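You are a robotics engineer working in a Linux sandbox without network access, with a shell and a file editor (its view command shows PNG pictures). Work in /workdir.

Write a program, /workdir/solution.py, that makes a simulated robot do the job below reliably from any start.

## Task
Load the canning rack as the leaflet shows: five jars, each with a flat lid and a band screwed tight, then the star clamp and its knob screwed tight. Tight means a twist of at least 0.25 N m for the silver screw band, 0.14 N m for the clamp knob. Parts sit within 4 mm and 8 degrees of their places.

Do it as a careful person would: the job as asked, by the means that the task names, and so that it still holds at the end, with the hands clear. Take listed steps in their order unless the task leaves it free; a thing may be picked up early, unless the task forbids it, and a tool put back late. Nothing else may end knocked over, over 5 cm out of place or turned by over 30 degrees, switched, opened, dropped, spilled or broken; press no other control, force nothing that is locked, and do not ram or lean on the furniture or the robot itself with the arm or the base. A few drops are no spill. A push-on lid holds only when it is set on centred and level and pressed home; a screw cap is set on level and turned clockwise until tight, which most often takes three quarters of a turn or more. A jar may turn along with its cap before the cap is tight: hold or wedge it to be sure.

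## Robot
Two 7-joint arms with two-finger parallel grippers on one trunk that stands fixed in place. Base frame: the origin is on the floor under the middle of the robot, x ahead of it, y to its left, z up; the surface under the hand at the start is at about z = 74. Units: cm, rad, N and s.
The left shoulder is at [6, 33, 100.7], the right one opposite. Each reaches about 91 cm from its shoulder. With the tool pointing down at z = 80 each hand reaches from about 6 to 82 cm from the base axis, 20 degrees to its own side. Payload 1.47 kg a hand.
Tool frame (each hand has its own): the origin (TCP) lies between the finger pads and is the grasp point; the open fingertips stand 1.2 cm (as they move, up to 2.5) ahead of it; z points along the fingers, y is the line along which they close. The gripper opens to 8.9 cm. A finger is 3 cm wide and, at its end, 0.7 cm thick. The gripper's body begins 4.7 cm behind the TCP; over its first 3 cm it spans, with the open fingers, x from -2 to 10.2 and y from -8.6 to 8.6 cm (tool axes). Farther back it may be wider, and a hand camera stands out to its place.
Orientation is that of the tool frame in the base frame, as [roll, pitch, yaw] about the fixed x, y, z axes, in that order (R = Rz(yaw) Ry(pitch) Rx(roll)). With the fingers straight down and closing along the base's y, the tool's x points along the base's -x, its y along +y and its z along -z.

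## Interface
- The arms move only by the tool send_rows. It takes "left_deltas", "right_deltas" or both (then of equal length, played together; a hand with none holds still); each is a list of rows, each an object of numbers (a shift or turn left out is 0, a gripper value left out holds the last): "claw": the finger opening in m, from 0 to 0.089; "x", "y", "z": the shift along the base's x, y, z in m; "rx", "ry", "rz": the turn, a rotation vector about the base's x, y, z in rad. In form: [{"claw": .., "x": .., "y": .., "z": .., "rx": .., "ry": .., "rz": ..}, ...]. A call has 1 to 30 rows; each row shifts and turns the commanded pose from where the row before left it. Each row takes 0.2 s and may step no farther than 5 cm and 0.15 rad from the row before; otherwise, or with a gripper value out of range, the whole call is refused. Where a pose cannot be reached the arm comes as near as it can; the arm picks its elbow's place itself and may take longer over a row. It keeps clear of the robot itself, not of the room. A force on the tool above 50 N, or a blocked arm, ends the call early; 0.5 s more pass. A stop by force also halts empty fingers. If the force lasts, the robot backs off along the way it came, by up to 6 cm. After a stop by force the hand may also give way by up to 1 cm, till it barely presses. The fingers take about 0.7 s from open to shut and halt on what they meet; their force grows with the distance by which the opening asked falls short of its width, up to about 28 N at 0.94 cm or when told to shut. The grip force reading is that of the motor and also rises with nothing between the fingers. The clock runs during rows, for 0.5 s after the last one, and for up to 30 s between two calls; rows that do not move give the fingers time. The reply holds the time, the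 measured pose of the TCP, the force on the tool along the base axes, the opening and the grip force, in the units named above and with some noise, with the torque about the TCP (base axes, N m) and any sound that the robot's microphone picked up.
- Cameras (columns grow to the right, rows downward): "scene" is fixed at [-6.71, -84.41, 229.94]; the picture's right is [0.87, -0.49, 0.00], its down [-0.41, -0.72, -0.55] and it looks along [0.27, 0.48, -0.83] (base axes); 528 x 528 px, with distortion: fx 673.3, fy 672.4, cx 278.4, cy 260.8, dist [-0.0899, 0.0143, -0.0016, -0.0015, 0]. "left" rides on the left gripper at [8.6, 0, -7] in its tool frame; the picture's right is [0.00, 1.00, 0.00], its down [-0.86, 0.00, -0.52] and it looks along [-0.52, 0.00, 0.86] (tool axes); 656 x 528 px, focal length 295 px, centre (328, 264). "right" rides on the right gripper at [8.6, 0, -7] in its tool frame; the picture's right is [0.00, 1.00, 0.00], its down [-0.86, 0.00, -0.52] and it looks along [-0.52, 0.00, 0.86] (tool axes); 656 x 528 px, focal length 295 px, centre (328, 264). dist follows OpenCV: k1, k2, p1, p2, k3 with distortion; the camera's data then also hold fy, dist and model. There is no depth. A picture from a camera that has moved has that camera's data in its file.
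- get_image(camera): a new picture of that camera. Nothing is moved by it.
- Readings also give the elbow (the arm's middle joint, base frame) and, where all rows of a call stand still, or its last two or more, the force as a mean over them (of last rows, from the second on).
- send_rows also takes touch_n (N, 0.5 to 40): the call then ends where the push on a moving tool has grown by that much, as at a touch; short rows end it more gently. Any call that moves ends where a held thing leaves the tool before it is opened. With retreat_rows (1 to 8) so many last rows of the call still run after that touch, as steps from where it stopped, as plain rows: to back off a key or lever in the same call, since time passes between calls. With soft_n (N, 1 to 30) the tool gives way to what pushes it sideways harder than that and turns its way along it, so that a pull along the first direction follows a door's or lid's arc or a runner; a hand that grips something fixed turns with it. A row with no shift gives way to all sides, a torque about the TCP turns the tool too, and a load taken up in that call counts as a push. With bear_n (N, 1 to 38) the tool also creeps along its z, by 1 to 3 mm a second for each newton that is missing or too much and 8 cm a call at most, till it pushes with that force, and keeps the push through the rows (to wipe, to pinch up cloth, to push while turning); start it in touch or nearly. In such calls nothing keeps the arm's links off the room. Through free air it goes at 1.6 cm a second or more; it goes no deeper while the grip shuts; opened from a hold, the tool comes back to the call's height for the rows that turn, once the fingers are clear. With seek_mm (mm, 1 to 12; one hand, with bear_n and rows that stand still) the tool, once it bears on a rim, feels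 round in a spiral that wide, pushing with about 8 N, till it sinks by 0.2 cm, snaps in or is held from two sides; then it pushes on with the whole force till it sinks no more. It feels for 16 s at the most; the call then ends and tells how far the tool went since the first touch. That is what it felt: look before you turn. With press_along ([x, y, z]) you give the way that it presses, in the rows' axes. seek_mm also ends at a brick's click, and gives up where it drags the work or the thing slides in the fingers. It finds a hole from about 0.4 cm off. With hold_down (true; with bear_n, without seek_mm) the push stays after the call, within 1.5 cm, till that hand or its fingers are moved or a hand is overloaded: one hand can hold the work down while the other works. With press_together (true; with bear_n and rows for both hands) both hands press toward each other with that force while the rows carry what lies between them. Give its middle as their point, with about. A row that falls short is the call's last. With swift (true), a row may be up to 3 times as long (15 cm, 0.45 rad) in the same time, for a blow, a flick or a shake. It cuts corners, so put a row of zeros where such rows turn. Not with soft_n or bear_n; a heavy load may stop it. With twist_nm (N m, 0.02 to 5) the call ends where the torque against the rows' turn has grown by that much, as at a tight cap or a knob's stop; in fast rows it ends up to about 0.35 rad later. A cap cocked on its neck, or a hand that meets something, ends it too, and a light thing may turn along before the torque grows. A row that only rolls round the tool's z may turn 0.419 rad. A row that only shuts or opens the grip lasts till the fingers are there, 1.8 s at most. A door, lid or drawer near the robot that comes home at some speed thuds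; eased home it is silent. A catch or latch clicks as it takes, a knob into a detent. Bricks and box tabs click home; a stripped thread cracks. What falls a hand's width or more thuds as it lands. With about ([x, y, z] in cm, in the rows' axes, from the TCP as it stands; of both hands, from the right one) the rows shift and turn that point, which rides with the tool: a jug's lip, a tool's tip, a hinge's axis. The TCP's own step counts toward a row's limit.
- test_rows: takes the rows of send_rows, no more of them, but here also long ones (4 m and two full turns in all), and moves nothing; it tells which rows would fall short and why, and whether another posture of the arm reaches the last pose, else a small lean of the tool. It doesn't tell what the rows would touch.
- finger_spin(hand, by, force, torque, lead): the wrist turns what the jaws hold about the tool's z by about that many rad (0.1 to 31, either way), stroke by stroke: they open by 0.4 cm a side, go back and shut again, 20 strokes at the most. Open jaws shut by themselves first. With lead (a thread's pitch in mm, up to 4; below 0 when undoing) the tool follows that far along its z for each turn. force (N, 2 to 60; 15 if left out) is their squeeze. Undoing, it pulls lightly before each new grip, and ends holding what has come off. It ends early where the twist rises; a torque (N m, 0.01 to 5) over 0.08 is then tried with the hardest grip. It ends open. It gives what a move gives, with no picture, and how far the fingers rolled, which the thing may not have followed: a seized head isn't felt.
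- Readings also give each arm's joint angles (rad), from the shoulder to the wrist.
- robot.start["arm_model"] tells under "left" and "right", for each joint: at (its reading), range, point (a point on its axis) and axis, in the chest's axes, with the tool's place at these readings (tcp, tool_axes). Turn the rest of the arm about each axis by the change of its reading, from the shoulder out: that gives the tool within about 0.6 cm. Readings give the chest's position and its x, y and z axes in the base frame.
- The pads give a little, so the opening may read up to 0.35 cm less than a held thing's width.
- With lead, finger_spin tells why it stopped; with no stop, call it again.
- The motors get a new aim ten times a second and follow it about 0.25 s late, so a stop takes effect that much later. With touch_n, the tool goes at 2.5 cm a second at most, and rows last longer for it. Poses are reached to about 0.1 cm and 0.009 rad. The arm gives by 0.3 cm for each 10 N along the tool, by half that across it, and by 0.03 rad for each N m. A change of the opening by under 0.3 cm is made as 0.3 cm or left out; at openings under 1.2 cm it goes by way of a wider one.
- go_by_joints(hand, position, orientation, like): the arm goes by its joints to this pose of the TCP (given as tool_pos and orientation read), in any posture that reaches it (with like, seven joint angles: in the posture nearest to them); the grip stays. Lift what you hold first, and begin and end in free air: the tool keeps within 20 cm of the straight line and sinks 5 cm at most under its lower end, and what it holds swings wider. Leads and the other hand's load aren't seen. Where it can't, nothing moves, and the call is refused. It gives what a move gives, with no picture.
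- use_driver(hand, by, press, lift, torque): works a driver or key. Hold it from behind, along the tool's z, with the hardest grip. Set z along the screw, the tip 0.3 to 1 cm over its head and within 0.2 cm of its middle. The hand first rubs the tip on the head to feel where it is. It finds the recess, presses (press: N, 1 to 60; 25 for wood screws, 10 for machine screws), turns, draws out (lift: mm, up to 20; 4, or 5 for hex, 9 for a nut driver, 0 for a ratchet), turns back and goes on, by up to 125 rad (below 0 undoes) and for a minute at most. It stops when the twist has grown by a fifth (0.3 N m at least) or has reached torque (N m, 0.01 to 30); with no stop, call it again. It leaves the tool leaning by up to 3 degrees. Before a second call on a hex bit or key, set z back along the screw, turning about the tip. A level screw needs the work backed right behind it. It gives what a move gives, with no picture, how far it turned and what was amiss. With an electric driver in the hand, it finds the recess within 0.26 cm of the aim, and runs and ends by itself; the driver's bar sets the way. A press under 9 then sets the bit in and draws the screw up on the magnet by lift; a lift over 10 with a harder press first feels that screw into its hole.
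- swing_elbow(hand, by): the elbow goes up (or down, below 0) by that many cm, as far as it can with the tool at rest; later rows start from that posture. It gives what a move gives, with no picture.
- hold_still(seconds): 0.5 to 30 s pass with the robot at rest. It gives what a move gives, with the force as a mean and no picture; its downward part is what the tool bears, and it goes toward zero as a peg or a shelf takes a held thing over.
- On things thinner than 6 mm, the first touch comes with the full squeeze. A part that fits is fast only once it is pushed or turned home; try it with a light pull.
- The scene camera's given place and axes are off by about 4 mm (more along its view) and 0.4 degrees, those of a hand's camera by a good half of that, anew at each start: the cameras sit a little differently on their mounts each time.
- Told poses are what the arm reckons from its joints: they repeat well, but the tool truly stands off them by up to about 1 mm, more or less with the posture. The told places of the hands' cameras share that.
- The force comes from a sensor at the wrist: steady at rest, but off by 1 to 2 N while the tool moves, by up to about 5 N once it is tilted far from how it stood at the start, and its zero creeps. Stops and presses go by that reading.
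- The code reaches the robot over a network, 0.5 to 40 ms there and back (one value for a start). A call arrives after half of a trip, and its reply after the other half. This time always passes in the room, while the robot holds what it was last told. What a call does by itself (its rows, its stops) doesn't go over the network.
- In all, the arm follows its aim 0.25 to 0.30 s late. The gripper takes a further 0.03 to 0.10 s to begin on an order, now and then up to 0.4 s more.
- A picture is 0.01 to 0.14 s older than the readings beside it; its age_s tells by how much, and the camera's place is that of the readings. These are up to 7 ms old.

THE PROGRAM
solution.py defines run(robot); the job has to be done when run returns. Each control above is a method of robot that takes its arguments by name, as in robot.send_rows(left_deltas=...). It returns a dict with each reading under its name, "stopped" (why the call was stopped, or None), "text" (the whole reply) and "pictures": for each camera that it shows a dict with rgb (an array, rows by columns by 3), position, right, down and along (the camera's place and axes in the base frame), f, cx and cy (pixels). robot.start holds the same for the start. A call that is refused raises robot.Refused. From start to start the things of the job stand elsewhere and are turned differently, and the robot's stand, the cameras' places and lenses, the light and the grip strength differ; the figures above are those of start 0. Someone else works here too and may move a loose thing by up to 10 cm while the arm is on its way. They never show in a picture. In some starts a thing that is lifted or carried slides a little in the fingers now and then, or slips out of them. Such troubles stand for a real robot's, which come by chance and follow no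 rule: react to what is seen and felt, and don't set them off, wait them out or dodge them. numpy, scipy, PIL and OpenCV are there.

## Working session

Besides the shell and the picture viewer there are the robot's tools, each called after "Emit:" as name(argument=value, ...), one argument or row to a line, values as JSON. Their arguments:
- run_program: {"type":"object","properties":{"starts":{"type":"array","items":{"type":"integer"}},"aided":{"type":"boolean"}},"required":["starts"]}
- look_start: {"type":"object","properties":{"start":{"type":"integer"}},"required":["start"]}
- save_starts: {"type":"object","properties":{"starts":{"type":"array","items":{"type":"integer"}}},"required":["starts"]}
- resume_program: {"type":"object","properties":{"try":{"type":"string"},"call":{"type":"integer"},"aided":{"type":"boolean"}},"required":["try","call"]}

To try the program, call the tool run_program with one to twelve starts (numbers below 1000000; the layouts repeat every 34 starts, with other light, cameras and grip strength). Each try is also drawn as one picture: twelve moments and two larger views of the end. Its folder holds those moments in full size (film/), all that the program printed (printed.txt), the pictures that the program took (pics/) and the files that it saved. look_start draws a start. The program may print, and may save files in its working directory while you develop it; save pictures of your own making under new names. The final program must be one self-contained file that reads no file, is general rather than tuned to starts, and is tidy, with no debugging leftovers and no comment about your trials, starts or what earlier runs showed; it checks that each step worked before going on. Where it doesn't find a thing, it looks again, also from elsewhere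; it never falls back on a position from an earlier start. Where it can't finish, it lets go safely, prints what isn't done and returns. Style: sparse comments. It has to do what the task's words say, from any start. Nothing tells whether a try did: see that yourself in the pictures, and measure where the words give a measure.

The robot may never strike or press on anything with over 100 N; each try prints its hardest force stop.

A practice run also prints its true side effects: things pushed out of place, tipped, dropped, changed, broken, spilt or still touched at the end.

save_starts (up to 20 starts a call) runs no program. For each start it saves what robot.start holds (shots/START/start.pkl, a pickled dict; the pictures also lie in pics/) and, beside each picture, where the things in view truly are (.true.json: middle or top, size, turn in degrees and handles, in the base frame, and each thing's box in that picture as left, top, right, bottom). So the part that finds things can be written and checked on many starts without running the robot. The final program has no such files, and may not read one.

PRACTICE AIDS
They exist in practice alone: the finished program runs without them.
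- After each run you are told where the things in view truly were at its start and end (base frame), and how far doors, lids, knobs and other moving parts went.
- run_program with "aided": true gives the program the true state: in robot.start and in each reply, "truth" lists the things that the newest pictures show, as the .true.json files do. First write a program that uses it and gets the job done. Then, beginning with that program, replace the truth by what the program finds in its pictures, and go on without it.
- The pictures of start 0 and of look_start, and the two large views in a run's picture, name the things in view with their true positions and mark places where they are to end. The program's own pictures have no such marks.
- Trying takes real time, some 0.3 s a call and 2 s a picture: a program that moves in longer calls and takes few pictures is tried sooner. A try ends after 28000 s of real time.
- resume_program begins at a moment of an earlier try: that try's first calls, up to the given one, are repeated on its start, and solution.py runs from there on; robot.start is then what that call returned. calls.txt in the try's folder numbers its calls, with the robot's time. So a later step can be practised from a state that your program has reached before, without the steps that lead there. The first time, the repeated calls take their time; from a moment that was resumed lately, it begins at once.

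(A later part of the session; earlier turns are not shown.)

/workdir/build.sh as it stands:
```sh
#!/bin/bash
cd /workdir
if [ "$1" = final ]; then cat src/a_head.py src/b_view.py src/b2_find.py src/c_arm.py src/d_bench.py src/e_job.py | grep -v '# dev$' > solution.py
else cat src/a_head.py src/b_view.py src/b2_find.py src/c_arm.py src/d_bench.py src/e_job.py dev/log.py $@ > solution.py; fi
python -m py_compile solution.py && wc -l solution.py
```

```bash
cd /workdir && cat dev/lg.sh dev/log.py && grep -v "^  measure" runs/027_start77/printed.txt | head -120
```

```text
#!/bin/bash
# run first-call last-call [width]
awk -v a=$2 -v b=$3 '/^[0-9]+ /{n=$1} n>=a && n<=b' runs/$1/log.txt | grep -v "  spot" | sed -E "s/ o \[[^]]*, ([^],]*)\]/ y\1/; s/; the commanded pose now.*//; s/stopped in row/ST/; s/the force on the tool changed by as much as was asked/touch/; s/ j7 [-0-9.]*//; s/ +/ /g; s/, /,/g" | cut -c1-${4:-150}

# ---- dev overlay
import pickle, sys, time
class Logged:
    def __init__(s, robot):
        s._r=robot; s.start=robot.start; s.Refused=robot.Refused; s.n=0; s.last=robot.start; s.f=open('log.txt','a',buffering=1); s.truth=robot.start.get('truth'); s.tag=''
    def note(s,*a):
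        _print(*a,file=s.f)
    def get_image(s,camera):
        r=s._r.get_image(camera=camera); s.n+=1
        if r.get('truth'): s.truth=r['truth']
        p=dict(r['pictures'][camera]); p['rgb']=cv2.imencode('.png',p['rgb'])[1]
        pickle.dump({'pic':p,'cam':camera,'tag':s.tag,'truth':r.get('truth'),'last':{k:v for k,v in s.last.items() if k not in('pictures','truth','text','arm_model')}},open('v%04d.pkl'%s.n,'wb'))
        s.note(s.n,'PIC',camera,s.tag)
        return r
    def __getattr__(s,name):
        fn=getattr(s._r,name)
        def call(**k):
            r=fn(**k)
            if name=='test_rows': return r
            s.n+=1; s.last=r
            if r.get('truth'): s.truth=r['truth']
            h=k.get('hand') or ('left' if 'left_deltas' in k else 'right')
            o={a:b for a,b in k.items() if 'deltas' not in a}
            ex=[t for t in r['text'].split('\n') if not t.startswith(('left_','right_','time','chest','right joints','left joints'))]
            s.note(s.n,h[0],'t%.0f'%r['time'],'n%d'%len(k.get(h+'_deltas',[])),o or '','p',r[h+'_tool_pos'],'o',r[h+'_orientation'],'F',r[h+'_contact_force'],'Tz',r[h+'_wrist_torque'][2],'g',r[h+'_finger_gap'],r[h+'_finger_force'],'j7',r[h+'_joint angles'][6],'J',r[h+'_joint angles'][:3],' | '.join(ex)[:230])
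            if r.get('truth') and r[h+'_finger_force']>8 and r[h+'_finger_gap']>2:
                t=min(r['truth'],key=lambda t:np.linalg.norm(np.subtract(t['centre'],r[h+'_tool_pos']))+(0.7 if 'jar' in t['name'] and r[h+'_finger_gap']<5.65 else 0))
                s.note('      held',t['name'].split()[-1],(Rotation.from_euler('xyz',r[h+'_orientation']).as_matrix().T@np.subtract(t['centre'],r[h+'_tool_pos'])).round(2),'tilt',t['tilt'],'yaw',t['yaw'],t['centre'])
            return r
        return call
_print=print
def print(*a):
    LOG.append(0)
    with open('log.txt','a') as f: _print(*a,file=f)
    if not str(a[0]).startswith(('  ','==','stroke','lower','flats','mount','seek','The band at')): _print(*a)
LOG=[]
np.set_printoptions(precision=3,suppress=True,linewidth=200)
_run=run
def run(robot):
    import traceback
    try: _run(robot)
    except Exception as e:
        print('EXC',repr(e)[:300],[(f.name,f.lineno) for f in traceback.extract_tb(e.__traceback__)][2:])
left [-1.206 -0.527  0.501  2.285  0.251  1.337 -0.243] [-0.574 -0.452 -0.003  2.293 -0.003  1.3    0.002] [ 34.91  51.96 103.  ]
right [-0.696 -0.496  0.133  2.323  0.068  1.311 -0.066] [-0.524 -0.494 -0.007  2.327 -0.002  1.307  0.   ] [ 34.83 -49.99 102.94]
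Trouble: the jar is no longer under the hand
Trouble: the jar has been moved
Trouble: the left arm did not arrive (stopped in row 5 (left hand): the held thing left the tool; the commanded pose is now the measured one)
The rack is loaded.
```

```bash
cd /workdir && grep -n "Trouble\|^==" runs/027_start77/log.txt; n=$(grep -n "held thing left" runs/027_start77/log.txt | head -1 | cut -d: -f1); sed -n "$((n-14)),$((n+50))p" runs/027_start77/log.txt | cut -c1-210
```

```text
83:== jar 0
94:Trouble: the jar is no longer under the hand
99:== jar 0
110:Trouble: the jar has been moved
115:== jar 0
130:Trouble: the left arm did not arrive (stopped in row 5 (left hand): the held thing left the tool; the commanded pose is now the measured one)
148:== jar 0
206:== jar 3
232:== lid 0
259:== lid 3
288:== band 3
== jar 0
87 l t151 n9  p [62.1, 18.28, 93.96] o [-3.14, -0.003, -0.259] F [0.4, 0.1, 0.2] Tz 0.0 g 7.21 0.1 j7 0.129 J [-0.124, 0.426, 0.466] 
88 PIC left rack
  measure rack [64.19 17.64 74.  ] [-0.03 -0.02] yaw 0.090 sup 0.92 scale -0.060
89 l t152 n1  p [62.08, 18.29, 93.95] o [-3.14, -0.003, -0.259] F [0.3, 0.1, 0.1] Tz -0.01 g 7.21 0.0 j7 0.129 J [-0.124, 0.424, 0.466] 
90 l t154 n8  p [47.41, 32.7, 90.03] o [-3.141, -0.003, -0.463] F [0.3, 0.0, 0.5] Tz -0.01 g 7.21 0.1 j7 -0.497 J [-0.386, -0.108, 0.386] 
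91 PIC left inspect jar
  measure jar [52.86 30.16 74.  ] [0.15 0.11] yaw 0.000 sup 1.00 scale 0.019
92 l t156 n6  p [52.83, 30.12, 84.32] o [3.14, 0.005, -0.463] F [0.4, 0.0, 0.4] Tz 0.0 g 7.21 0.0 j7 -0.323 J [-0.333, 0.19, 0.403] 
93 PIC left hover jar
  measure jar [52.64 30.32 74.  ] [-0.22  0.16] yaw 0.000 sup 0.68 scale 0.040
94 l t158 n10 {'touch_n': 4.0} p [52.84, 30.09, 79.74] o [-3.136, 0.0, -0.462] F [0.4, 0.3, 0.2] Tz -0.01 g 7.21 0.0 j7 -0.267 J [-0.307, 0.29, 0.37] 
95 l t160 n1  p [52.85, 30.11, 79.75] o [-3.136, 0.0, -0.462] F [0.3, 0.4, 0.1] Tz 0.01 g 5.71 16.6 j7 -0.267 J [-0.307, 0.29, 0.37] 
      held jar [-0.04  0.04  2.15] tilt 0 yaw -180.0 [52.8, 30.1, 77.6]
96 l t162 n11  p [52.83, 30.1, 84.24] o [3.133, -0.004, -0.461] F [0.4, 0.2, 0.3] Tz -0.01 g 5.25 0.0 j7 -0.333 J [-0.333, 0.188, 0.4] stopped in row 5 (left hand): the held thing left the tool; the commanded p
Trouble: the left arm did not arrive (stopped in row 5 (left hand): the held thing left the tool; the commanded pose is now the measured one)
97 l t162 n1  p [52.83, 30.09, 84.23] o [3.133, -0.002, -0.461] F [0.5, -0.1, 0.1] Tz -0.01 g 5.25 0.1 j7 -0.333 J [-0.333, 0.19, 0.398] 
98 l t163 n1  p [52.83, 30.09, 84.23] o [3.133, -0.002, -0.461] F [0.5, 0.1, 0.2] Tz -0.01 g 6.65 0.0 j7 -0.333 J [-0.333, 0.19, 0.398] 
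99 l t165 n4  p [52.85, 30.07, 90.07] o [3.14, -0.007, -0.461] F [0.5, 0.0, 0.0] Tz -0.01 g 6.65 0.0 j7 -0.374 J [-0.339, 0.08, 0.405] 
100 r t165 n1  p [34.83, -49.99, 102.95] o [-3.14, -0.002, -0.531] F [-0.1, -0.2, -0.2] Tz -0.02 g 8.89 0.1 j7 0.0 J [-0.525, -0.494, -0.007] 
101 r t166 n2  p [34.83, -49.99, 102.95] o [-3.14, -0.002, -0.531] F [-0.3, -0.2, -0.1] Tz -0.01 g 8.89 0.0 j7 0.0 J [-0.525, -0.494, -0.007] 
102 l t168 n7  p [61.98, 18.25, 93.95] o [-3.142, 0.004, -0.258] F [0.4, 0.3, -0.3] Tz -0.01 g 6.65 0.1 j7 0.12 J [-0.094, 0.422, 0.429] 
103 PIC left rack
  measure rack [64.2  17.66 74.  ] [0.01 0.02] yaw 0.090 sup 0.90 scale -0.047
104 l t170 n5  p [65.96, 19.65, 90.51] o [-3.136, 0.0, -0.222] F [0.2, 0.3, -0.2] Tz 0.0 g 6.65 0.1 j7 0.136 J [-0.07, 0.572, 0.386] 
105 PIC left confirm jar
  measure jar [72.21 18.22 74.7 ] [ 0.54 -0.11] yaw 0.090 sup 0.94 scale 0.057
106 l t172 n7  p [66.44, 17.39, 94.41] o [3.136, -0.002, 0.182] F [0.6, 0.2, -0.2] Tz -0.01 g 6.65 0.0 j7 0.534 J [0.021, 0.572, 0.323] 
107 PIC left confirm jar
  measure jar [72.16 18.45 74.7 ] [0.49 0.12] yaw 0.090 sup 0.50 scale 0.121
108 l t174 n10  p [68.16, 20.93, 99.44] o [-3.138, 0.002, -0.616] F [0.5, 0.2, -0.1] Tz -0.01 g 6.65 0.1 j7 -0.297 J [-0.073, 0.625, 0.428] 
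109 PIC left confirm jar
  measure jar [72.09 18.19 74.7 ] [ 0.42 -0.15] yaw 0.090 sup 0.44 scale 0.133
== jar 0
110 l t178 n13  p [36.93, 52.01, 104.1] o [3.14, -0.299, -0.005] F [0.6, 0.4, -0.2] Tz -0.03 g 6.65 0.2 j7 -0.737 J [-0.648, -0.595, -0.005] 
111 PIC left survey
112 l t180 n9  p [63.0, 51.99, 103.94] o [-3.14, -0.422, 0.0] F [0.4, 0.2, 0.4] Tz -0.02 g 6.65 0.0 j7 -0.456 J [-0.506, 0.126, 0.152] 
113 PIC left survey
114 l t183 n11  p [62.97, 16.01, 104.06] o [3.142, -0.437, 0.002] F [0.7, 0.6, -0.2] Tz -0.05 g 6.65 0.0 j7 0.487 J [-0.087, 0.103, 0.435] 
115 PIC left survey
116 l t185 n9  p [37.04, 13.99, 104.01] o [3.14, -0.295, 0.002] F [0.6, 0.0, -0.4] Tz 0.0 g 6.65 0.0 j7 0.41 J [0.065, -0.675, 0.463] 
117 PIC left survey
118 l t188 n12  p [34.95, 51.96, 102.96] o [3.141, 0.0, 0.578] F [0.4, 0.2, 0.1] Tz -0.01 g 6.65 0.1 j7 0.079 J [-0.358, -0.461, -0.183] 
119 r t191 n9  p [36.95, -25.97, 103.95] o [3.14, -0.293, -0.004] F [-0.3, -0.3, -0.2] Tz 0.01 g 8.89 0.0 j7 0.021 J [-0.155, -0.859, 0.318] 
120 PIC right survey
121 r t193 n9  p [63.04, -26.08, 104.01] o [-3.14, -0.432, 0.003] F [-0.1, -0.3, -0.2] Tz 0.03 g 8.89 0.0 j7 0.19 J [-0.325, 0.021, 0.464] 
122 PIC right survey
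  loose [('star', 72.8, 54.3, 76.2), ('band', 59.1, -12.6, 74.0), ('band', 49.6, -10.2, 74.0), ('band', 59.6, -21.1, 74.0), ('band', 48.6, -27.8, 74.0), ('band', 51.3, 0.7, 74.0), ('lid', 79.9, -20.8, 75.8), ('
123 r t200 n12  p [34.89, -50.04, 103.01] o [-3.141, 0.002, -0.529] F [-0.1, -0.2, -0.3] Tz -0.01 g 8.89 0.1 j7 -0.03 J [-0.597, -0.489, 0.052] 
124 l t203 n9  p [48.98, 66.05, 104.05] o [3.14, -0.356, -0.001] F [0.7, 0.4, 0.0] Tz -0.03 g 6.65 0.1 j7 -0.88 J [-0.281, 0.01, -0.461] 
125 PIC left survey
126 l t206 n11  p [68.04, 35.84, 103.98] o [-3.14, -0.461, 0.003] F [0.7, 0.6, -0.1] Tz -0.04 g 6.65 0.0 j7 -0.082 J [0.061, 0.157, -0.119] 
127 PIC left survey
128 l t208 n8  p [47.97, 33.07, 103.93] o [-3.136, -0.353, -0.002] F [0.9, 0.5, -0.1] Tz -0.04 g 6.65 0.0 j7 0.035 J [0.07, -0.468, -0.061] 
129 PIC left survey
130 l t210 n9  p [35.0, 51.97, 102.93] o [3.138, 0.003, 0.583] F [0.8, 0.4, -0.4] Tz -0.01 g 6.65 0.0 j7 0.129 J [-0.229, -0.469, -0.288] 
131 r t214 n14  p [49.03, -3.94, 104.02] o [-3.138, -0.36, -0.005] F [-0.4, -0.2, -0.3] Tz 0.01 g 8.89 0.0 j7 0.682 J [-0.405, -0.161, 1.021] 
132 PIC right survey
133 r t216 n7  p [66.03, -8.14, 103.96] o [3.138, -0.447, 0.0] F [-0.3, -0.3, -0.2] Tz 0.02 g 8.89 0.0 j7 0.824 J [-0.298, 0.436, 0.93] 
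134 PIC right survey
135 r t219 n12  p [49.96, -42.93, 104.03] o [-3.142, -0.367, 0.002] F [-0.2, -0.1, -0.3] Tz 0.01 g 8.89 0.1 j7 -0.518 J [-0.782, -0.401, 0.459] 
136 PIC right survey
  loose [('star', 72.8, 54.3, 76.2), ('band', 59.6, -21.1, 74.0), ('band', 59.1, -12.6, 74.0), ('band', 49.6, -10.2, 74.0), ('band', 48.6, -27.8, 74.0), ('band', 51.4, 0.4, 74.0), ('lid', 79.9, -20.8, 75.8), ('
137 r t227 n8  p [35.0, -49.93, 103.01] o [-3.136, 0.0, -0.527] F [-0.1, -0.2, -0.2] Tz 0.0 g 8.89 0.1 j7 -0.19 J [-0.991, -0.529, 0.368] 
138 l t230 n13  p [62.0, 18.22, 93.94] o [-3.138, -0.002, -0.26] F [0.9, 0.1, -0.1] Tz 0.0 g 6.65 0.2 j7 0.024 J [0.185, 0.387, 0.089] 
```

```bash
cd /workdir && for r in 71 77 85; do echo "--- $r"; grep "^lower\|^seek\|tight\|^mount" runs/027_start$r/log.txt | cut -c1-140; done
```

```text
--- 71
mount right [-0.179  0.1    0.144 -0.002  0.001  0.001] 0.019537749556790534
mount left [-0.004 -0.117 -0.141 -0.003  0.001 -0.   ] 0.018084097363524367
lower jar [0.02 0.07 0.01] [-0.1 -0.3 -1.7]
lower jar [-0.02  0.01  0.01] [-0.1 -0.3 -1.8]
lower lid [0.08 0.03 0.94] [ 0.  -0.2  0.2]
lower lid [-0.01 -0.06  1.11] [0.  0.3 0.2]
lower band [ 0.02  0.07 -0.08] [-0.7 -0.1  0. ]
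The band at station 4 is tight: 0.36 N m
--- 77
mount right [ 0.223 -0.145 -0.124 -0.006 -0.002  0.002] 0.02179187255641476
mount left [-0.155  0.15   0.015 -0.006  0.001  0.   ] 0.01147491945576714
lower jar [ 0.    0.08 -0.03] [ 0.8  0.3 -0.4]
lower jar [-0.02 -0.07  0.  ] [ 0.7  0.  -2.1]
lower lid [0.08 0.13 0.81] [ 1.4 -0.1  0.7]
lower lid [-0.03  0.    1.2 ] [0.3 0.1 0.3]
lower band [-0.02  0.02  0.03] [ 1.1 -0.1  0.5]
The band at station 4 is tight: 0.37 N m
--- 85
mount right [-0.004  0.072 -0.641  0.002  0.002 -0.002] 0.017754702315425173
mount left [ 0.213 -0.244  0.107 -0.003  0.002  0.003] 0.017797896997672116
lower jar [-0.05 -0.02 -0.  ] [-0.2 -0.2 -1.7]
lower jar [0.1  0.03 0.04] [-0.3  0.  -2. ]
lower lid [-0.02  0.02  1.  ] [-0.2  0.2  0.6]
lower lid [0.03 0.06 1.11] [ 0.4 -0.1  0.4]
lower band [ 0.04 -0.02 -0.01] [ 0.  -0.5  0.4]
The band at station 4 is tight: 0.34 N m
```

```bash
cd /workdir && ./build.sh
```

```text
1220 solution.py
```

Emit:
run_program(
  starts=[139,111,119,86,88,91,92,100,135,68,94,96],
  aided=true,
)

```text
start 139: the program ran to its end; ended at 1430 s after 795 calls; force stops 0; side effects: none; picture: runs/028_start139/film.png
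truly, at the start (base frame, cm): round canning rack middle [65.5, 10.0, 79.6], turned -90.0 degrees; open strawberry jam jar middle [48.3, 9.3, 77.6], turned -148.0 degrees; flat gold lid middle [72.9, -9.9, 76.0], turned -89.0 degrees; open strawberry jam jar middle [52.2, 38.5, 77.6], turned 148.0 degrees; flat gold lid middle [73.0, -18.1, 76.0], turned -89.0 degrees; open strawberry jam jar middle [53.2, 54.9, 77.6], turned -162.0 degrees; flat gold lid middle [73.1, -26.3, 76.0], turned -89.0 degrees; open strawberry jam jar middle [50.9, 27.1, 77.6], turned -112.0 degrees; flat gold lid middle [65.1, -14.1, 76.0], turned -89.0 degrees; open strawberry jam jar middle [60.9, 42.3, 77.6], turned -90.0 degrees; flat gold lid middle [65.2, -22.3, 76.0], turned -89.0 degrees; blue star clamp middle [76.5, 43.6, 77.0], turned -31.0 degrees; silver screw band middle [48.1, -7.8, 74.7], turned -8.0 degrees; silver screw band middle [54.9, -31.1, 74.7], turned 86.0 degrees; silver screw band middle [54.8, -16.9, 74.7], turned -98.0 degrees; silver screw band middle [83.1, 1.3, 74.7], turned -31.0 degrees
truly, at the end (base frame, cm): round canning rack middle [65.5, 10.0, 79.6], turned -90.0 degrees; open strawberry jam jar middle [73.0, 10.1, 78.3], turned -142.0 degrees; flat gold lid middle [67.7, 17.1, 81.8], turned -172.0 degrees; open strawberry jam jar middle [59.4, 5.5, 78.3], turned 97.0 degrees; flat gold lid middle [67.9, 2.8, 81.8], turned -74.0 degrees; open strawberry jam jar middle [59.3, 14.3, 78.3], turned -176.0 degrees; flat gold lid middle [59.4, 5.5, 81.8], turned -78.0 degrees; open strawberry jam jar middle [67.9, 2.8, 78.3], turned 161.0 degrees; flat gold lid middle [73.0, 10.1, 81.8], turned -74.0 degrees; open strawberry jam jar middle [67.7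, 17.2, 78.3], turned -147.0 degrees; flat gold lid middle [59.3, 14.3, 81.8], turned -92.0 degrees; blue star clamp middle [65.9, 10.0, 83.0], turned -90.0 degrees; silver screw band middle [73.0, 10.1, 81.5], turned 4.0 degrees; silver screw band middle [67.9, 2.8, 81.5], turned 88.0 degrees; silver screw band middle [67.7, 17.2, 81.5], turned -111.0 degrees; silver screw band middle [59.4, 5.5, 81.5], turned -82.0 degrees
Trouble: the jar is no longer under the hand
Trouble: the jar has been moved
Trouble: the left arm did not arrive (stopped in row 7 (left hand): the held thing left the tool; the commanded pose is now the measured one)
Trouble: there is no room for the hand with the band
Trouble: there is no room for the hand with the band
Trouble: there is no room for the hand with the band
Trouble: the knob is no longer under the hand
The knob at station 6 is tight: 0.21 N m
The rack is loaded.

start 111: the program ran to its end; ended at 1231 s after 664 calls; force stops 0; side effects: none; picture: runs/028_start111/film.png
truly, at the start (base frame, cm): round canning rack middle [64.2, 17.6, 79.6], turned -85.0 degrees; open strawberry jam jar middle [49.0, 37.0, 77.6], turned 142.0 degrees; flat gold lid middle [77.1, -4.4, 76.0], turned -80.0 degrees; open strawberry jam jar middle [52.3, 46.7, 77.6], turned -93.0 degrees; flat gold lid middle [78.5, -12.5, 76.0], turned -80.0 degrees; open strawberry jam jar middle [59.0, 66.9, 77.6], turned 66.0 degrees; flat gold lid middle [79.9, -20.6, 76.0], turned -80.0 degrees; open strawberry jam jar middle [58.5, 34.9, 77.6], turned -179.0 degrees; flat gold lid middle [70.1, -9.8, 76.0], turned -80.0 degrees; open strawberry jam jar middle [53.9, 55.7, 77.6], turned -70.0 degrees; flat gold lid middle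 [71.5, -17.9, 76.0], turned -80.0 degrees; blue star clamp middle [73.1, 54.6, 77.0], turned -24.0 degrees; silver screw band middle [51.3, 0.6, 74.7], turned -15.0 degrees; silver screw band middle [59.5, -20.9, 74.7], turned 166.0 degrees; silver screw band middle [49.5, -10.0, 74.7], turned -48.0 degrees; silver screw band middle [48.5, -27.6, 74.7], turned -33.0 degrees
truly, at the end (base frame, cm): round canning rack middle [64.0, 17.6, 79.6], turned -85.0 degrees; open strawberry jam jar middle [67.1, 10.7, 78.3], turned 31.0 degrees; flat gold lid middle [65.6, 24.9, 81.8], turned -52.0 degrees; open strawberry jam jar middle [65.6, 24.9, 78.3], turned -50.0 degrees; flat gold lid middle [58.4, 12.5, 81.8], turned -73.0 degrees; open strawberry jam jar middle [57.5, 21.4, 78.3], turned 45.0 degrees; flat gold lid middle [57.5, 21.4, 81.8], turned -71.0 degrees; open strawberry jam jar middle [71.6, 18.3, 78.3], turned 159.0 degrees; flat gold lid middle [71.5, 18.3, 81.8], turned -65.0 degrees; open strawberry jam jar middle [58.4, 12.5, 78.3], turned -129.0 degrees; flat gold lid middle [67.0, 10.7, 81.8], turned -71.0 degrees; blue star clamp middle [64.5, 17.7, 83.0], turned -80.0 degrees; silver screw band middle [71.6, 18.3, 81.5], turned -6.0 degrees; silver screw band middle [58.4, 12.5, 81.5], turned 176.0 degrees; silver screw band middle [67.1, 10.7, 81.5], turned -59.0 degrees; silver screw band middle [57.5, 21.4, 81.5], turned -12.0 degrees
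The knob at station 6 is tight: 0.21 N m
The rack is loaded.

start 119: the program ran to its end; ended at 1223 s after 653 calls; force stops 0; side effects: none; picture: runs/028_start119/film.png
truly, at the start (base frame, cm): round canning rack middle [63.5, 9.7, 79.6], turned -96.0 degrees; open strawberry jam jar middle [45.3, 30.2, 77.6], turned -87.0 degrees; flat gold lid middle [77.9, -11.0, 76.0], turned -77.0 degrees; open strawberry jam jar middle [48.4, 41.5, 77.6], turned -93.0 degrees; flat gold lid middle [79.7, -19.0, 76.0], turned -77.0 degrees; open strawberry jam jar middle [49.8, 53.0, 77.6], turned -35.0 degrees; flat gold lid middle [81.5, -27.0, 76.0], turned -77.0 degrees; open strawberry jam jar middle [46.1, 14.1, 77.6], turned 102.0 degrees; flat gold lid middle [71.2, -16.8, 76.0], turned -77.0 degrees; open strawberry jam jar middle [55.9, 42.3, 77.6], turned -90.0 degrees; flat gold lid middle [73.0, -24.8, 76.0], turned -77.0 degrees; blue star clamp middle [67.6, 39.2, 77.0], turned -89.0 degrees; silver screw band middle [45.0, -7.4, 74.7], turned 15.0 degrees; silver screw band middle [43.1, -37.8, 74.7], turned -123.0 degrees; silver screw band middle [55.0, -11.2, 74.7], turned 4.0 degrees; silver screw band middle [51.6, -37.4, 74.7], turned 90.0 degrees
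truly, at the end (base frame, cm): round canning rack middle [63.4, 9.6, 79.6], turned -96.0 degrees; open strawberry jam jar middle [64.9, 2.3, 78.3], turned -172.0 degrees; flat gold lid middle [66.4, 16.6, 81.8], turned -31.0 degrees; open strawberry jam jar middle [56.9, 5.8, 78.3], turned -143.0 degrees; flat gold lid middle [64.8, 2.3, 81.8], turned -62.0 degrees; open strawberry jam jar middle [57.8, 14.6, 78.3], turned -52.0 degrees; flat gold lid middle [56.9, 5.7, 81.8], turned -48.0 degrees; open strawberry jam jar middle [70.9, 8.9, 78.3], turned 96.0 degrees; flat gold lid middle [70.9, 8.9, 81.8], turned -72.0 degrees; open strawberry jam jar middle [66.4, 16.6, 78.3], turned -160.0 degrees; flat gold lid middle [57.8, 14.6, 81.8], turned -51.0 degrees; blue star clamp middle [63.9, 9.6, 83.0], turned -96.0 degrees; silver screw band middle [70.9, 8.9, 81.5], turned 20.0 degrees; silver screw band middle [56.9, 5.8, 81.5], turned -92.0 degrees; silver screw band middle [66.4, 16.6, 81.5], turned -27.0 degrees; silver screw band middle [64.9, 2.3, 81.5], turned 129.0 degrees
The knob at station 6 is tight: 0.21 N m
The rack is loaded.

start 86: the program ran to its end; ended at 1178 s after 658 calls; force stops 0; side effects: none; picture: runs/028_start86/film.png
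truly, at the start (base frame, cm): round canning rack middle [55.5, 15.0, 79.6], turned -90.0 degrees; open strawberry jam jar middle [48.5, 31.6, 77.6], turned -145.0 degrees; flat gold lid middle [69.4, -5.4, 76.0], turned -89.0 degrees; open strawberry jam jar middle [43.0, 49.3, 77.6], turned -101.0 degrees; flat gold lid middle [69.5, -13.6, 76.0], turned -89.0 degrees; open strawberry jam jar middle [58.2, 63.4, 77.6], turned -127.0 degrees; flat gold lid middle [69.6, -21.8, 76.0], turned -89.0 degrees; open strawberry jam jar middle [38.5, 14.2, 77.6], turned -135.0 degrees; flat gold lid middle [61.6, -9.7, 76.0], turned -89.0 degrees; open strawberry jam jar middle [50.9, 47.3, 77.6], turned -90.0 degrees; flat gold lid middle [61.8, -17.9, 76.0], turned -89.0 degrees; blue star clamp middle [67.3, 36.0, 77.0], turned -83.0 degrees; silver screw band middle [72.8, 4.2, 74.7], turned 108.0 degrees; silver screw band middle [48.3, -12.2, 74.7], turned 23.0 degrees; silver screw band middle [43.9, -21.6, 74.7], turned 69.0 degrees; silver screw band middle [50.5, -1.4, 74.7], turned -102.0 degrees
truly, at the end (base frame, cm): round canning rack middle [55.5, 15.0, 79.6], turned -90.0 degrees; open strawberry jam jar middle [63.1, 15.1, 78.3], turned 177.0 degrees; flat gold lid middle [63.1, 15.1, 81.8], turned -101.0 degrees; open strawberry jam jar middle [49.4, 10.5, 78.3], turned -157.0 degrees; flat gold lid middle [49.3, 19.3, 81.8], turned -45.0 degrees; open strawberry jam jar middle [49.3, 19.3, 78.3], turned -125.0 degrees; flat gold lid middle [49.4, 10.4, 81.8], turned -56.0 degrees; open strawberry jam jar middle [57.8, 7.9, 78.3], turned 167.0 degrees; flat gold lid middle [57.8, 22.1, 81.8], turned -75.0 degrees; open strawberry jam jar middle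 [57.7, 22.1, 78.3], turned -166.0 degrees; flat gold lid middle [57.8, 7.8, 81.8], turned -64.0 degrees; blue star clamp middle [56.0, 14.9, 83.0], turned -90.0 degrees; silver screw band middle [49.4, 10.5, 81.5], turned 81.0 degrees; silver screw band middle [63.1, 15.1, 81.5], turned 23.0 degrees; silver screw band middle [49.3, 19.3, 81.5], turned 109.0 degrees; silver screw band middle [57.7, 22.1, 81.5], turned -51.0 degrees
Trouble: the band is no longer under the hand
Trouble: the band has been moved
The knob at station 6 is tight: 0.23 N m
The rack is loaded.

start 88: the program ran to its end; ended at 1196 s after 644 calls; force stops 0; side effects: none; picture: runs/028_start88/film.png
truly, at the start (base frame, cm): round canning rack middle [60.5, 10.0, 79.6], turned -90.0 degrees; open strawberry jam jar middle [43.8, 41.8, 77.6], turned -42.0 degrees; flat gold lid middle [74.8, -12.8, 76.0], turned -92.0 degrees; open strawberry jam jar middle [43.3, 56.2, 77.6], turned 113.0 degrees; flat gold lid middle [74.5, -21.0, 76.0], turned -92.0 degrees; open strawberry jam jar middle [53.3, 43.1, 77.6], turned 73.0 degrees; flat gold lid middle [74.3, -29.2, 76.0], turned -92.0 degrees; open strawberry jam jar middle [45.7, 31.3, 77.6], turned -61.0 degrees; flat gold lid middle [66.8, -16.7, 76.0], turned -92.0 degrees; open strawberry jam jar middle [56.1, 56.2, 77.6], turned -128.0 degrees; flat gold lid middle [66.6, -24.9, 76.0], turned -92.0 degrees; blue star clamp middle [72.1, 38.8, 77.0], turned -85.0 degrees; silver screw band middle [43.6, 10.2, 74.7], turned 109.0 degrees; silver screw band middle [44.0, -7.1, 74.7], turned 175.0 degrees; silver screw band middle [50.7, -15.4, 74.7], turned -67.0 degrees; silver screw band middle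 [77.8, -2.7, 74.7], turned 72.0 degrees
truly, at the end (base frame, cm): round canning rack middle [60.5, 10.0, 79.6], turned -90.0 degrees; open strawberry jam jar middle [62.7, 17.1, 78.3], turned -112.0 degrees; flat gold lid middle [62.7, 17.2, 81.8], turned -65.0 degrees; open strawberry jam jar middle [54.3, 14.4, 78.3], turned 94.0 degrees; flat gold lid middle [54.3, 14.4, 81.8], turned -89.0 degrees; open strawberry jam jar middle [62.9, 2.9, 78.3], turned -27.0 degrees; flat gold lid middle [54.5, 5.5, 81.8], turned -69.0 degrees; open strawberry jam jar middle [68.0, 10.1, 78.3], turned -95.0 degrees; flat gold lid middle [68.1, 10.1, 81.8], turned -75.0 degrees; open strawberry jam jar middle [54.4, 5.5, 78.3], turned 170.0 degrees; flat gold lid middle [63.0, 2.9, 81.8], turned -62.0 degrees; blue star clamp middle [60.9, 10.0, 83.0], turned -90.0 degrees; silver screw band middle [62.7, 17.1, 81.5], turned -171.0 degrees; silver screw band middle [68.0, 10.1, 81.5], turned -176.0 degrees; silver screw band middle [54.3, 14.4, 81.5], turned -65.0 degrees; silver screw band middle [54.4, 5.5, 81.5], turned 102.0 degrees
The knob at station 6 is tight: 0.21 N m
The rack is loaded.

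start 91: the program ran to its end; ended at 1272 s after 701 calls; force stops 0; side effects: none; picture: runs/028_start91/film.png
truly, at the start (base frame, cm): round canning rack middle [64.0, 13.2, 79.6], turned -72.0 degrees; open strawberry jam jar middle [46.3, 37.2, 77.6], turned 79.0 degrees; flat gold lid middle [78.3, -11.8, 76.0], turned -89.0 degrees; open strawberry jam jar middle [43.8, 19.5, 77.6], turned 59.0 degrees; flat gold lid middle [78.4, -20.0, 76.0], turned -89.0 degrees; open strawberry jam jar middle [44.1, 45.3, 77.6], turned 178.0 degrees; flat gold lid middle [78.5, -28.2, 76.0], turned -89.0 degrees; open strawberry jam jar middle [55.0, 33.7, 77.6], turned -83.0 degrees; flat gold lid middle [70.5, -16.0, 76.0], turned -89.0 degrees; open strawberry jam jar middle [55.1, 42.7, 77.6], turned -75.0 degrees; flat gold lid middle [70.6, -24.2, 76.0], turned -89.0 degrees; blue star clamp middle [70.8, 39.3, 77.0], turned -39.0 degrees; silver screw band middle [45.6, -20.4, 74.7], turned 142.0 degrees; silver screw band middle [46.5, -10.1, 74.7], turned 52.0 degrees; silver screw band middle [49.6, -36.5, 74.7], turned 49.0 degrees; silver screw band middle [55.5, -24.2, 74.7], turned 160.0 degrees
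truly, at the end (base frame, cm): round canning rack middle [63.8, 13.3, 79.6], turned -72.0 degrees; open strawberry jam jar middle [59.4, 7.2, 78.3], turned 90.0 degrees; flat gold lid middle [71.0, 15.8, 81.8], turned -63.0 degrees; open strawberry jam jar middle [68.3, 7.3, 78.3], turned 50.0 degrees; flat gold lid middle [68.3, 7.2, 81.8], turned -66.0 degrees; open strawberry jam jar middle [56.6, 15.5, 78.3], turned 59.0 degrees; flat gold lid middle [59.4, 7.1, 81.8], turned -65.0 degrees; open strawberry jam jar middle [71.0, 15.8, 78.3], turned -71.0 degrees; flat gold lid middle [63.6, 20.8, 81.8], turned -82.0 degrees; open strawberry jam jar middle [63.6, 20.8, 78.3], turned -133.0 degrees; flat gold lid middle [56.6, 15.6, 81.8], turned -77.0 degrees; blue star clamp middle [64.3, 13.5, 83.0], turned -71.0 degrees; silver screw band middle [63.6, 20.8, 81.5], turned 141.0 degrees; silver screw band middle [71.0, 15.8, 81.5], turned 65.0 degrees; silver screw band middle [56.6, 15.5, 81.5], turned 71.0 degrees; silver screw band middle [68.3, 7.3, 81.5], turned -180.0 degrees
Trouble: nothing bears the jar
The knob at station 6 is tight: 0.20 N m
The rack is loaded.

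start 92: the program ran to its end; ended at 1215 s after 649 calls; force stops 0; side effects: none; picture: runs/028_start92/film.png
truly, at the start (base frame, cm): round canning rack middle [64.2, 19.6, 79.6], turned -75.0 degrees; open strawberry jam jar middle [68.3, 64.8, 77.6], turned 118.0 degrees; flat gold lid middle [75.2, -3.6, 76.0], turned -86.0 degrees; open strawberry jam jar middle [47.5, 46.6, 77.6], turned 151.0 degrees; flat gold lid middle [75.8, -11.8, 76.0], turned -86.0 degrees; open strawberry jam jar middle [44.7, 34.1, 77.6], turned -103.0 degrees; flat gold lid middle [76.3, -20.0, 76.0], turned -86.0 degrees; open strawberry jam jar middle [55.9, 43.1, 77.6], turned -90.0 degrees; flat gold lid middle [67.7, -8.3, 76.0], turned -86.0 degrees; open strawberry jam jar middle [45.7, 63.6, 77.6], turned -2.0 degrees; flat gold lid middle [68.3, -16.4, 76.0], turned -86.0 degrees; blue star clamp middle [69.4, 50.2, 77.0], turned -54.0 degrees; silver screw band middle [43.8, 9.9, 74.7], turned -21.0 degrees; silver screw band middle [56.3, -26.6, 74.7], turned 55.0 degrees; silver screw band middle [45.9, -9.8, 74.7], turned 22.0 degrees; silver screw band middle [45.2, -0.3, 74.7], turned 35.0 degrees
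truly, at the end (base frame, cm): round canning rack middle [64.2, 19.5, 79.6], turned -75.0 degrees; open strawberry jam jar middle [59.6, 13.8, 78.3], turned 71.0 degrees; flat gold lid middle [64.4, 27.1, 81.8], turned -71.0 degrees; open strawberry jam jar middle [64.4, 27.1, 78.3], turned 94.0 degrees; flat gold lid middle [68.5, 13.2, 81.8], turned -51.0 degrees; open strawberry jam jar middle [68.4, 13.3, 78.3], turned -169.0 degrees; flat gold lid middle [59.6, 13.7, 81.8], turned -59.0 degrees; open strawberry jam jar middle [71.3, 21.6, 78.3], turned -106.0 degrees; flat gold lid middle [71.3, 21.6, 81.8], turned -53.0 degrees; open strawberry jam jar middle [57.1, 22.1, 78.3], turned -1.0 degrees; flat gold lid middle [57.1, 22.1, 81.8], turned -57.0 degrees; blue star clamp middle [64.6, 19.6, 83.0], turned -76.0 degrees; silver screw band middle [71.3, 21.6, 81.5], turned -7.0 degrees; silver screw band middle [59.6, 13.8, 81.5], turned 76.0 degrees; silver screw band middle [68.4, 13.3, 81.5], turned 45.0 degrees; silver screw band middle [64.4, 27.1, 81.5], turned 12.0 degrees
The knob at station 6 is tight: 0.22 N m
The rack is loaded.

start 100: the program ran to its end; ended at 1161 s after 643 calls; force stops 0; side effects: none; picture: runs/028_start100/film.png
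truly, at the start (base frame, cm): round canning rack middle [52.7, 10.3, 79.6], turned -92.0 degrees; open strawberry jam jar middle [72.1, 16.9, 77.6], turned 141.0 degrees; flat gold lid middle [76.4, -10.2, 76.0], turned -97.0 degrees; open strawberry jam jar middle [57.8, 61.8, 77.6], turned -166.0 degrees; flat gold lid middle [75.5, -18.3, 76.0], turned -97.0 degrees; open strawberry jam jar middle [45.4, 34.7, 77.6], turned -118.0 degrees; flat gold lid middle [74.5, -26.5, 76.0], turned -97.0 degrees; open strawberry jam jar middle [54.7, 33.3, 77.6], turned -83.0 degrees; flat gold lid middle [68.2, -13.4, 76.0], turned -97.0 degrees; open strawberry jam jar middle [52.7, 43.4, 77.6], turned -85.0 degrees; flat gold lid middle [67.2, -21.5, 76.0], turned -97.0 degrees; blue star clamp middle [70.2, 44.3, 77.0], turned -39.0 degrees; silver screw band middle [76.7, 3.8, 74.7], turned 123.0 degrees; silver screw band middle [47.6, -34.3, 74.7], turned 67.0 degrees; silver screw band middle [46.0, -14.0, 74.7], turned -90.0 degrees; silver screw band middle [57.1, -32.6, 74.7], turned -18.0 degrees
truly, at the end (base frame, cm): round canning rack middle [52.6, 10.3, 79.6], turned -92.0 degrees; open strawberry jam jar middle [60.1, 10.1, 78.3], turned 113.0 degrees; flat gold lid middle [46.3, 6.0, 81.8], turned -80.0 degrees; open strawberry jam jar middle [46.6, 14.9, 78.3], turned 170.0 degrees; flat gold lid middle [54.8, 3.0, 81.8], turned -83.0 degrees; open strawberry jam jar middle [55.2, 17.2, 78.3], turned -178.0 degrees; flat gold lid middle [46.6, 14.9, 81.8], turned -74.0 degrees; open strawberry jam jar middle [54.8, 3.0, 78.3], turned 177.0 degrees; flat gold lid middle [55.1, 17.2, 81.8], turned -85.0 degrees; open strawberry jam jar middle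 [46.4, 6.0, 78.3], turned -132.0 degrees; flat gold lid middle [60.1, 10.1, 81.8], turned -88.0 degrees; blue star clamp middle [53.1, 10.3, 83.0], turned -87.0 degrees; silver screw band middle [46.4, 6.0, 81.5], turned 99.0 degrees; silver screw band middle [46.6, 14.9, 81.5], turned 60.0 degrees; silver screw band middle [55.2, 17.2, 81.5], turned -49.0 degrees; silver screw band middle [60.1, 10.1, 81.5], turned -5.0 degrees
The knob at station 6 is tight: 0.20 N m
The rack is loaded.

start 135: the program ran to its end; ended at 1149 s after 636 calls; force stops 0; side effects: none; picture: runs/028_start135/film.png
truly, at the start (base frame, cm): round canning rack middle [55.6, 5.2, 79.6], turned 173.0 degrees; open strawberry jam jar middle [45.1, 26.8, 77.6], turned 19.0 degrees; flat gold lid middle [74.4, -15.9, 76.0], turned -94.0 degrees; open strawberry jam jar middle [51.1, 55.4, 77.6], turned -22.0 degrees; flat gold lid middle [73.7, -24.1, 76.0], turned -94.0 degrees; open strawberry jam jar middle [47.4, 36.8, 77.6], turned -97.0 degrees; flat gold lid middle [73.1, -32.3, 76.0], turned -94.0 degrees; open strawberry jam jar middle [54.7, 26.8, 77.6], turned -76.0 degrees; flat gold lid middle [66.3, -19.4, 76.0], turned -94.0 degrees; open strawberry jam jar middle [55.9, 37.3, 77.6], turned -90.0 degrees; flat gold lid middle [65.6, -27.6, 76.0], turned -94.0 degrees; blue star clamp middle [69.5, 39.7, 77.0], turned -71.0 degrees; silver screw band middle [55.3, -13.5, 74.7], turned -126.0 degrees; silver screw band middle [46.3, -26.1, 74.7], turned 95.0 degrees; silver screw band middle [69.1, -42.4, 74.7], turned -5.0 degrees; silver screw band middle [45.5, -15.6, 74.7], turned 105.0 degrees
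truly, at the end (base frame, cm): round canning rack middle [55.3, 5.3, 79.6], turned 173.0 degrees; open strawberry jam jar middle [54.4, -2.2, 78.3], turned -87.0 degrees; flat gold lid middle [47.9, 3.8, 81.8], turned -95.0 degrees; open strawberry jam jar middle [51.6, 11.9, 78.3], turned -53.0 degrees; flat gold lid middle [62.2, 2.2, 81.8], turned -82.0 degrees; open strawberry jam jar middle [47.9, 3.8, 78.3], turned -178.0 degrees; flat gold lid middle [54.4, -2.2, 81.8], turned -74.0 degrees; open strawberry jam jar middle [62.2, 2.2, 78.3], turned -111.0 degrees; flat gold lid middle [60.4, 10.9, 81.8], turned -80.0 degrees; open strawberry jam jar middle [60.4, 10.9, 78.3], turned -62.0 degrees; flat gold lid middle [51.6, 11.8, 81.8], turned -47.0 degrees; blue star clamp middle [55.7, 5.1, 83.0], turned -110.0 degrees; silver screw band middle [60.4, 10.9, 81.5], turned -119.0 degrees; silver screw band middle [51.6, 11.9, 81.5], turned 126.0 degrees; silver screw band middle [47.9, 3.8, 81.5], turned 9.0 degrees; silver screw band middle [62.2, 2.2, 81.5], turned 105.0 degrees
Trouble: the jar is no longer under the hand
Trouble: the jar has been moved
The knob at station 6 is tight: 0.21 N m
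The rack is loaded.

start 68: the program ran to its end; ended at 1232 s after 657 calls; force stops 0; side effects: none; picture: runs/028_start68/film.png
truly, at the start (base frame, cm): round canning rack middle [52.4, 8.0, 79.6], turned -91.0 degrees; open strawberry jam jar middle [44.1, 34.3, 77.6], turned -109.0 degrees; flat gold lid middle [60.3, -11.8, 76.0], turned -83.0 degrees; open strawberry jam jar middle [35.1, 16.6, 77.6], turned 43.0 degrees; flat gold lid middle [61.3, -19.9, 76.0], turned -83.0 degrees; open strawberry jam jar middle [33.3, 40.4, 77.6], turned -31.0 degrees; flat gold lid middle [62.3, -28.1, 76.0], turned -83.0 degrees; open strawberry jam jar middle [44.0, 45.1, 77.6], turned 13.0 degrees; flat gold lid middle [53.0, -16.8, 76.0], turned -83.0 degrees; open strawberry jam jar middle [47.8, 57.0, 77.6], turned 97.0 degrees; flat gold lid middle [54.0, -24.9, 76.0], turned -83.0 degrees; blue star clamp middle [70.9, 37.2, 77.0], turned -63.0 degrees; silver screw band middle [32.9, 7.7, 74.7], turned 11.0 degrees; silver screw band middle [33.8, -1.5, 74.7], turned 65.0 degrees; silver screw band middle [42.8, -24.4, 74.7], turned 98.0 degrees; silver screw band middle [42.1, -38.0, 74.7], turned -27.0 degrees
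truly, at the end (base frame, cm): round canning rack middle [52.3, 8.0, 79.6], turned -91.0 degrees; open strawberry jam jar middle [54.6, 0.7, 78.3], turned 163.0 degrees; flat gold lid middle [54.8, 15.2, 81.8], turned -72.0 degrees; open strawberry jam jar middle [59.9, 7.9, 78.3], turned 33.0 degrees; flat gold lid middle [46.5, 12.5, 81.8], turned -62.0 degrees; open strawberry jam jar middle [46.1, 3.6, 78.3], turned -79.0 degrees; flat gold lid middle [46.1, 3.6, 81.8], turned -49.0 degrees; open strawberry jam jar middle [54.8, 15.2, 78.3], turned -71.0 degrees; flat gold lid middle [60.0, 8.0, 81.8], turned -75.0 degrees; open strawberry jam jar middle [46.5, 12.5, 78.3], turned 84.0 degrees; flat gold lid middle [54.5, 0.7, 81.8], turned -54.0 degrees; blue star clamp middle [52.8, 8.0, 83.0], turned -93.0 degrees; silver screw band middle [54.7, 15.2, 81.5], turned -1.0 degrees; silver screw band middle [46.5, 12.5, 81.5], turned 69.0 degrees; silver screw band middle [54.6, 0.7, 81.5], turned 109.0 degrees; silver screw band middle [46.1, 3.6, 81.5], turned 8.0 degrees
Not in sight: knob
The knob at station 6 is tight: 0.21 N m
The rack is loaded.

start 94: the program ran to its end; ended at 465 s after 276 calls; force stops 0; side effects: none; picture: runs/028_start94/film.png
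truly, at the start (base frame, cm): round canning rack middle [59.4, 26.0, 79.6], turned 91.0 degrees; open strawberry jam jar middle [41.4, 33.4, 77.6], turned -18.0 degrees; flat gold lid middle [74.9, -1.4, 76.0], turned -94.0 degrees; open strawberry jam jar middle [45.7, 45.0, 77.6], turned -63.0 degrees; flat gold lid middle [74.4, -9.6, 76.0], turned -94.0 degrees; open strawberry jam jar middle [49.6, 68.0, 77.6], turned 99.0 degrees; flat gold lid middle [73.9, -17.8, 76.0], turned -94.0 degrees; open strawberry jam jar middle [55.6, 44.8, 77.6], turned -90.0 degrees; flat gold lid middle [66.9, -5.1, 76.0], turned -94.0 degrees; open strawberry jam jar middle [52.6, 59.0, 77.6], turned 23.0 degrees; flat gold lid middle [66.4, -13.2, 76.0], turned -94.0 degrees; blue star clamp middle [76.2, 46.8, 77.0], turned -79.0 degrees; silver screw band middle [41.9, 8.0, 74.7], turned 139.0 degrees; silver screw band middle [45.4, -9.9, 74.7], turned -76.0 degrees; silver screw band middle [56.1, -20.0, 74.7], turned -117.0 degrees; silver screw band middle [52.8, 6.6, 74.7], turned -152.0 degrees
truly, at the end (base frame, cm): round canning rack middle [62.5, 17.1, 79.6], turned 95.0 degrees; open strawberry jam jar middle [59.9, 22.7, 79.3], turned 7.0 degrees; open strawberry jam jar middle [67.5, 21.3, 79.4], turned -31.0 degrees; open strawberry jam jar middle [55.8, 38.1, 77.6], turned 69.0 degrees; open strawberry jam jar middle [69.0, 13.4, 78.3], turned -110.0 degrees; open strawberry jam jar middle [60.8, 9.9, 78.3], turned 4.0 degrees; blue star clamp middle [76.2, 46.8, 77.0], turned -79.0 degrees; silver screw band middle [41.9, 8.0, 74.7], turned 139.0 degrees; silver screw band middle [45.4, -9.9, 74.7], turned -76.0 degrees; silver screw band middle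 [56.1, -20.0, 74.7], turned -117.0 degrees; silver screw band middle [52.8, 6.6, 74.7], turned -152.0 degrees; silver screw band middle [76.5, 12.6, 74.7], turned -24.0 degrees; clamp knob middle [77.0, 20.2, 75.1], turned 162.0 degrees
Trouble: the left arm did not arrive (stopped in row 9 (left hand): the held thing left the tool; the commanded pose is now the measured one)
Not in sight: jar
Trouble: the jar did not go into its hole
Trouble: the jar did not go into its hole
Trouble: the left arm did not arrive (None)
Trouble: the rack could not be measured
Trouble: the rack could not be measured
Trouble: the rack could not be measured
Trouble: the rack could not be measured
Not done: 2 x jar, 5 x lid, 5 x band, 1 x star, 1 x knob

start 96: the program ran to its end; ended at 1190 s after 643 calls; force stops 0; side effects: none; picture: runs/028_start96/film.png
truly, at the start (base frame, cm): round canning rack middle [66.7, 20.2, 79.6], turned -72.0 degrees; open strawberry jam jar middle [44.5, 36.7, 77.6], turned -177.0 degrees; flat gold lid middle [72.3, -0.3, 76.0], turned -90.0 degrees; open strawberry jam jar middle [54.9, 42.7, 77.6], turned 97.0 degrees; flat gold lid middle [72.3, -8.5, 76.0], turned -90.0 degrees; open strawberry jam jar middle [54.7, 67.7, 77.6], turned 122.0 degrees; flat gold lid middle [72.3, -16.7, 76.0], turned -90.0 degrees; open strawberry jam jar middle [43.3, 21.8, 77.6], turned -64.0 degrees; flat gold lid middle [64.5, -4.4, 76.0], turned -90.0 degrees; open strawberry jam jar middle [51.5, 56.9, 77.6], turned -79.0 degrees; flat gold lid middle [64.5, -12.6, 76.0], turned -90.0 degrees; blue star clamp middle [69.2, 52.1, 77.0], turned -58.0 degrees; silver screw band middle [47.1, 3.6, 74.7], turned 176.0 degrees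; silver screw band middle [55.0, -4.6, 74.7], turned -85.0 degrees; silver screw band middle [48.9, -22.7, 74.7], turned 0.0 degrees; silver screw band middle [44.5, -14.9, 74.7], turned -102.0 degrees
truly, at the end (base frame, cm): round canning rack middle [66.6, 20.2, 79.6], turned -72.0 degrees; open strawberry jam jar middle [66.6, 27.8, 78.3], turned 143.0 degrees; flat gold lid middle [66.6, 27.9, 81.8], turned -92.0 degrees; open strawberry jam jar middle [73.8, 22.6, 78.3], turned 63.0 degrees; flat gold lid middle [59.4, 22.6, 81.8], turned -83.0 degrees; open strawberry jam jar middle [59.4, 22.6, 78.3], turned 123.0 degrees; flat gold lid middle [62.3, 14.1, 81.8], turned -84.0 degrees; open strawberry jam jar middle [71.1, 14.2, 78.3], turned -117.0 degrees; flat gold lid middle [73.7, 22.6, 81.8], turned -80.0 degrees; open strawberry jam jar middle [62.3, 14.2, 78.3], turned -134.0 degrees; flat gold lid middle [71.2, 14.1, 81.8], turned -76.0 degrees; blue star clamp middle [67.1, 20.4, 83.0], turned -72.0 degrees; silver screw band middle [73.8, 22.6, 81.5], turned -177.0 degrees; silver screw band middle [66.6, 27.8, 81.5], turned -95.0 degrees; silver screw band middle [59.4, 22.6, 81.5], turned 26.0 degrees; silver screw band middle [71.1, 14.2, 81.5], turned -82.0 degrees
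The knob at station 6 is tight: 0.23 N m
The rack is loaded.
```

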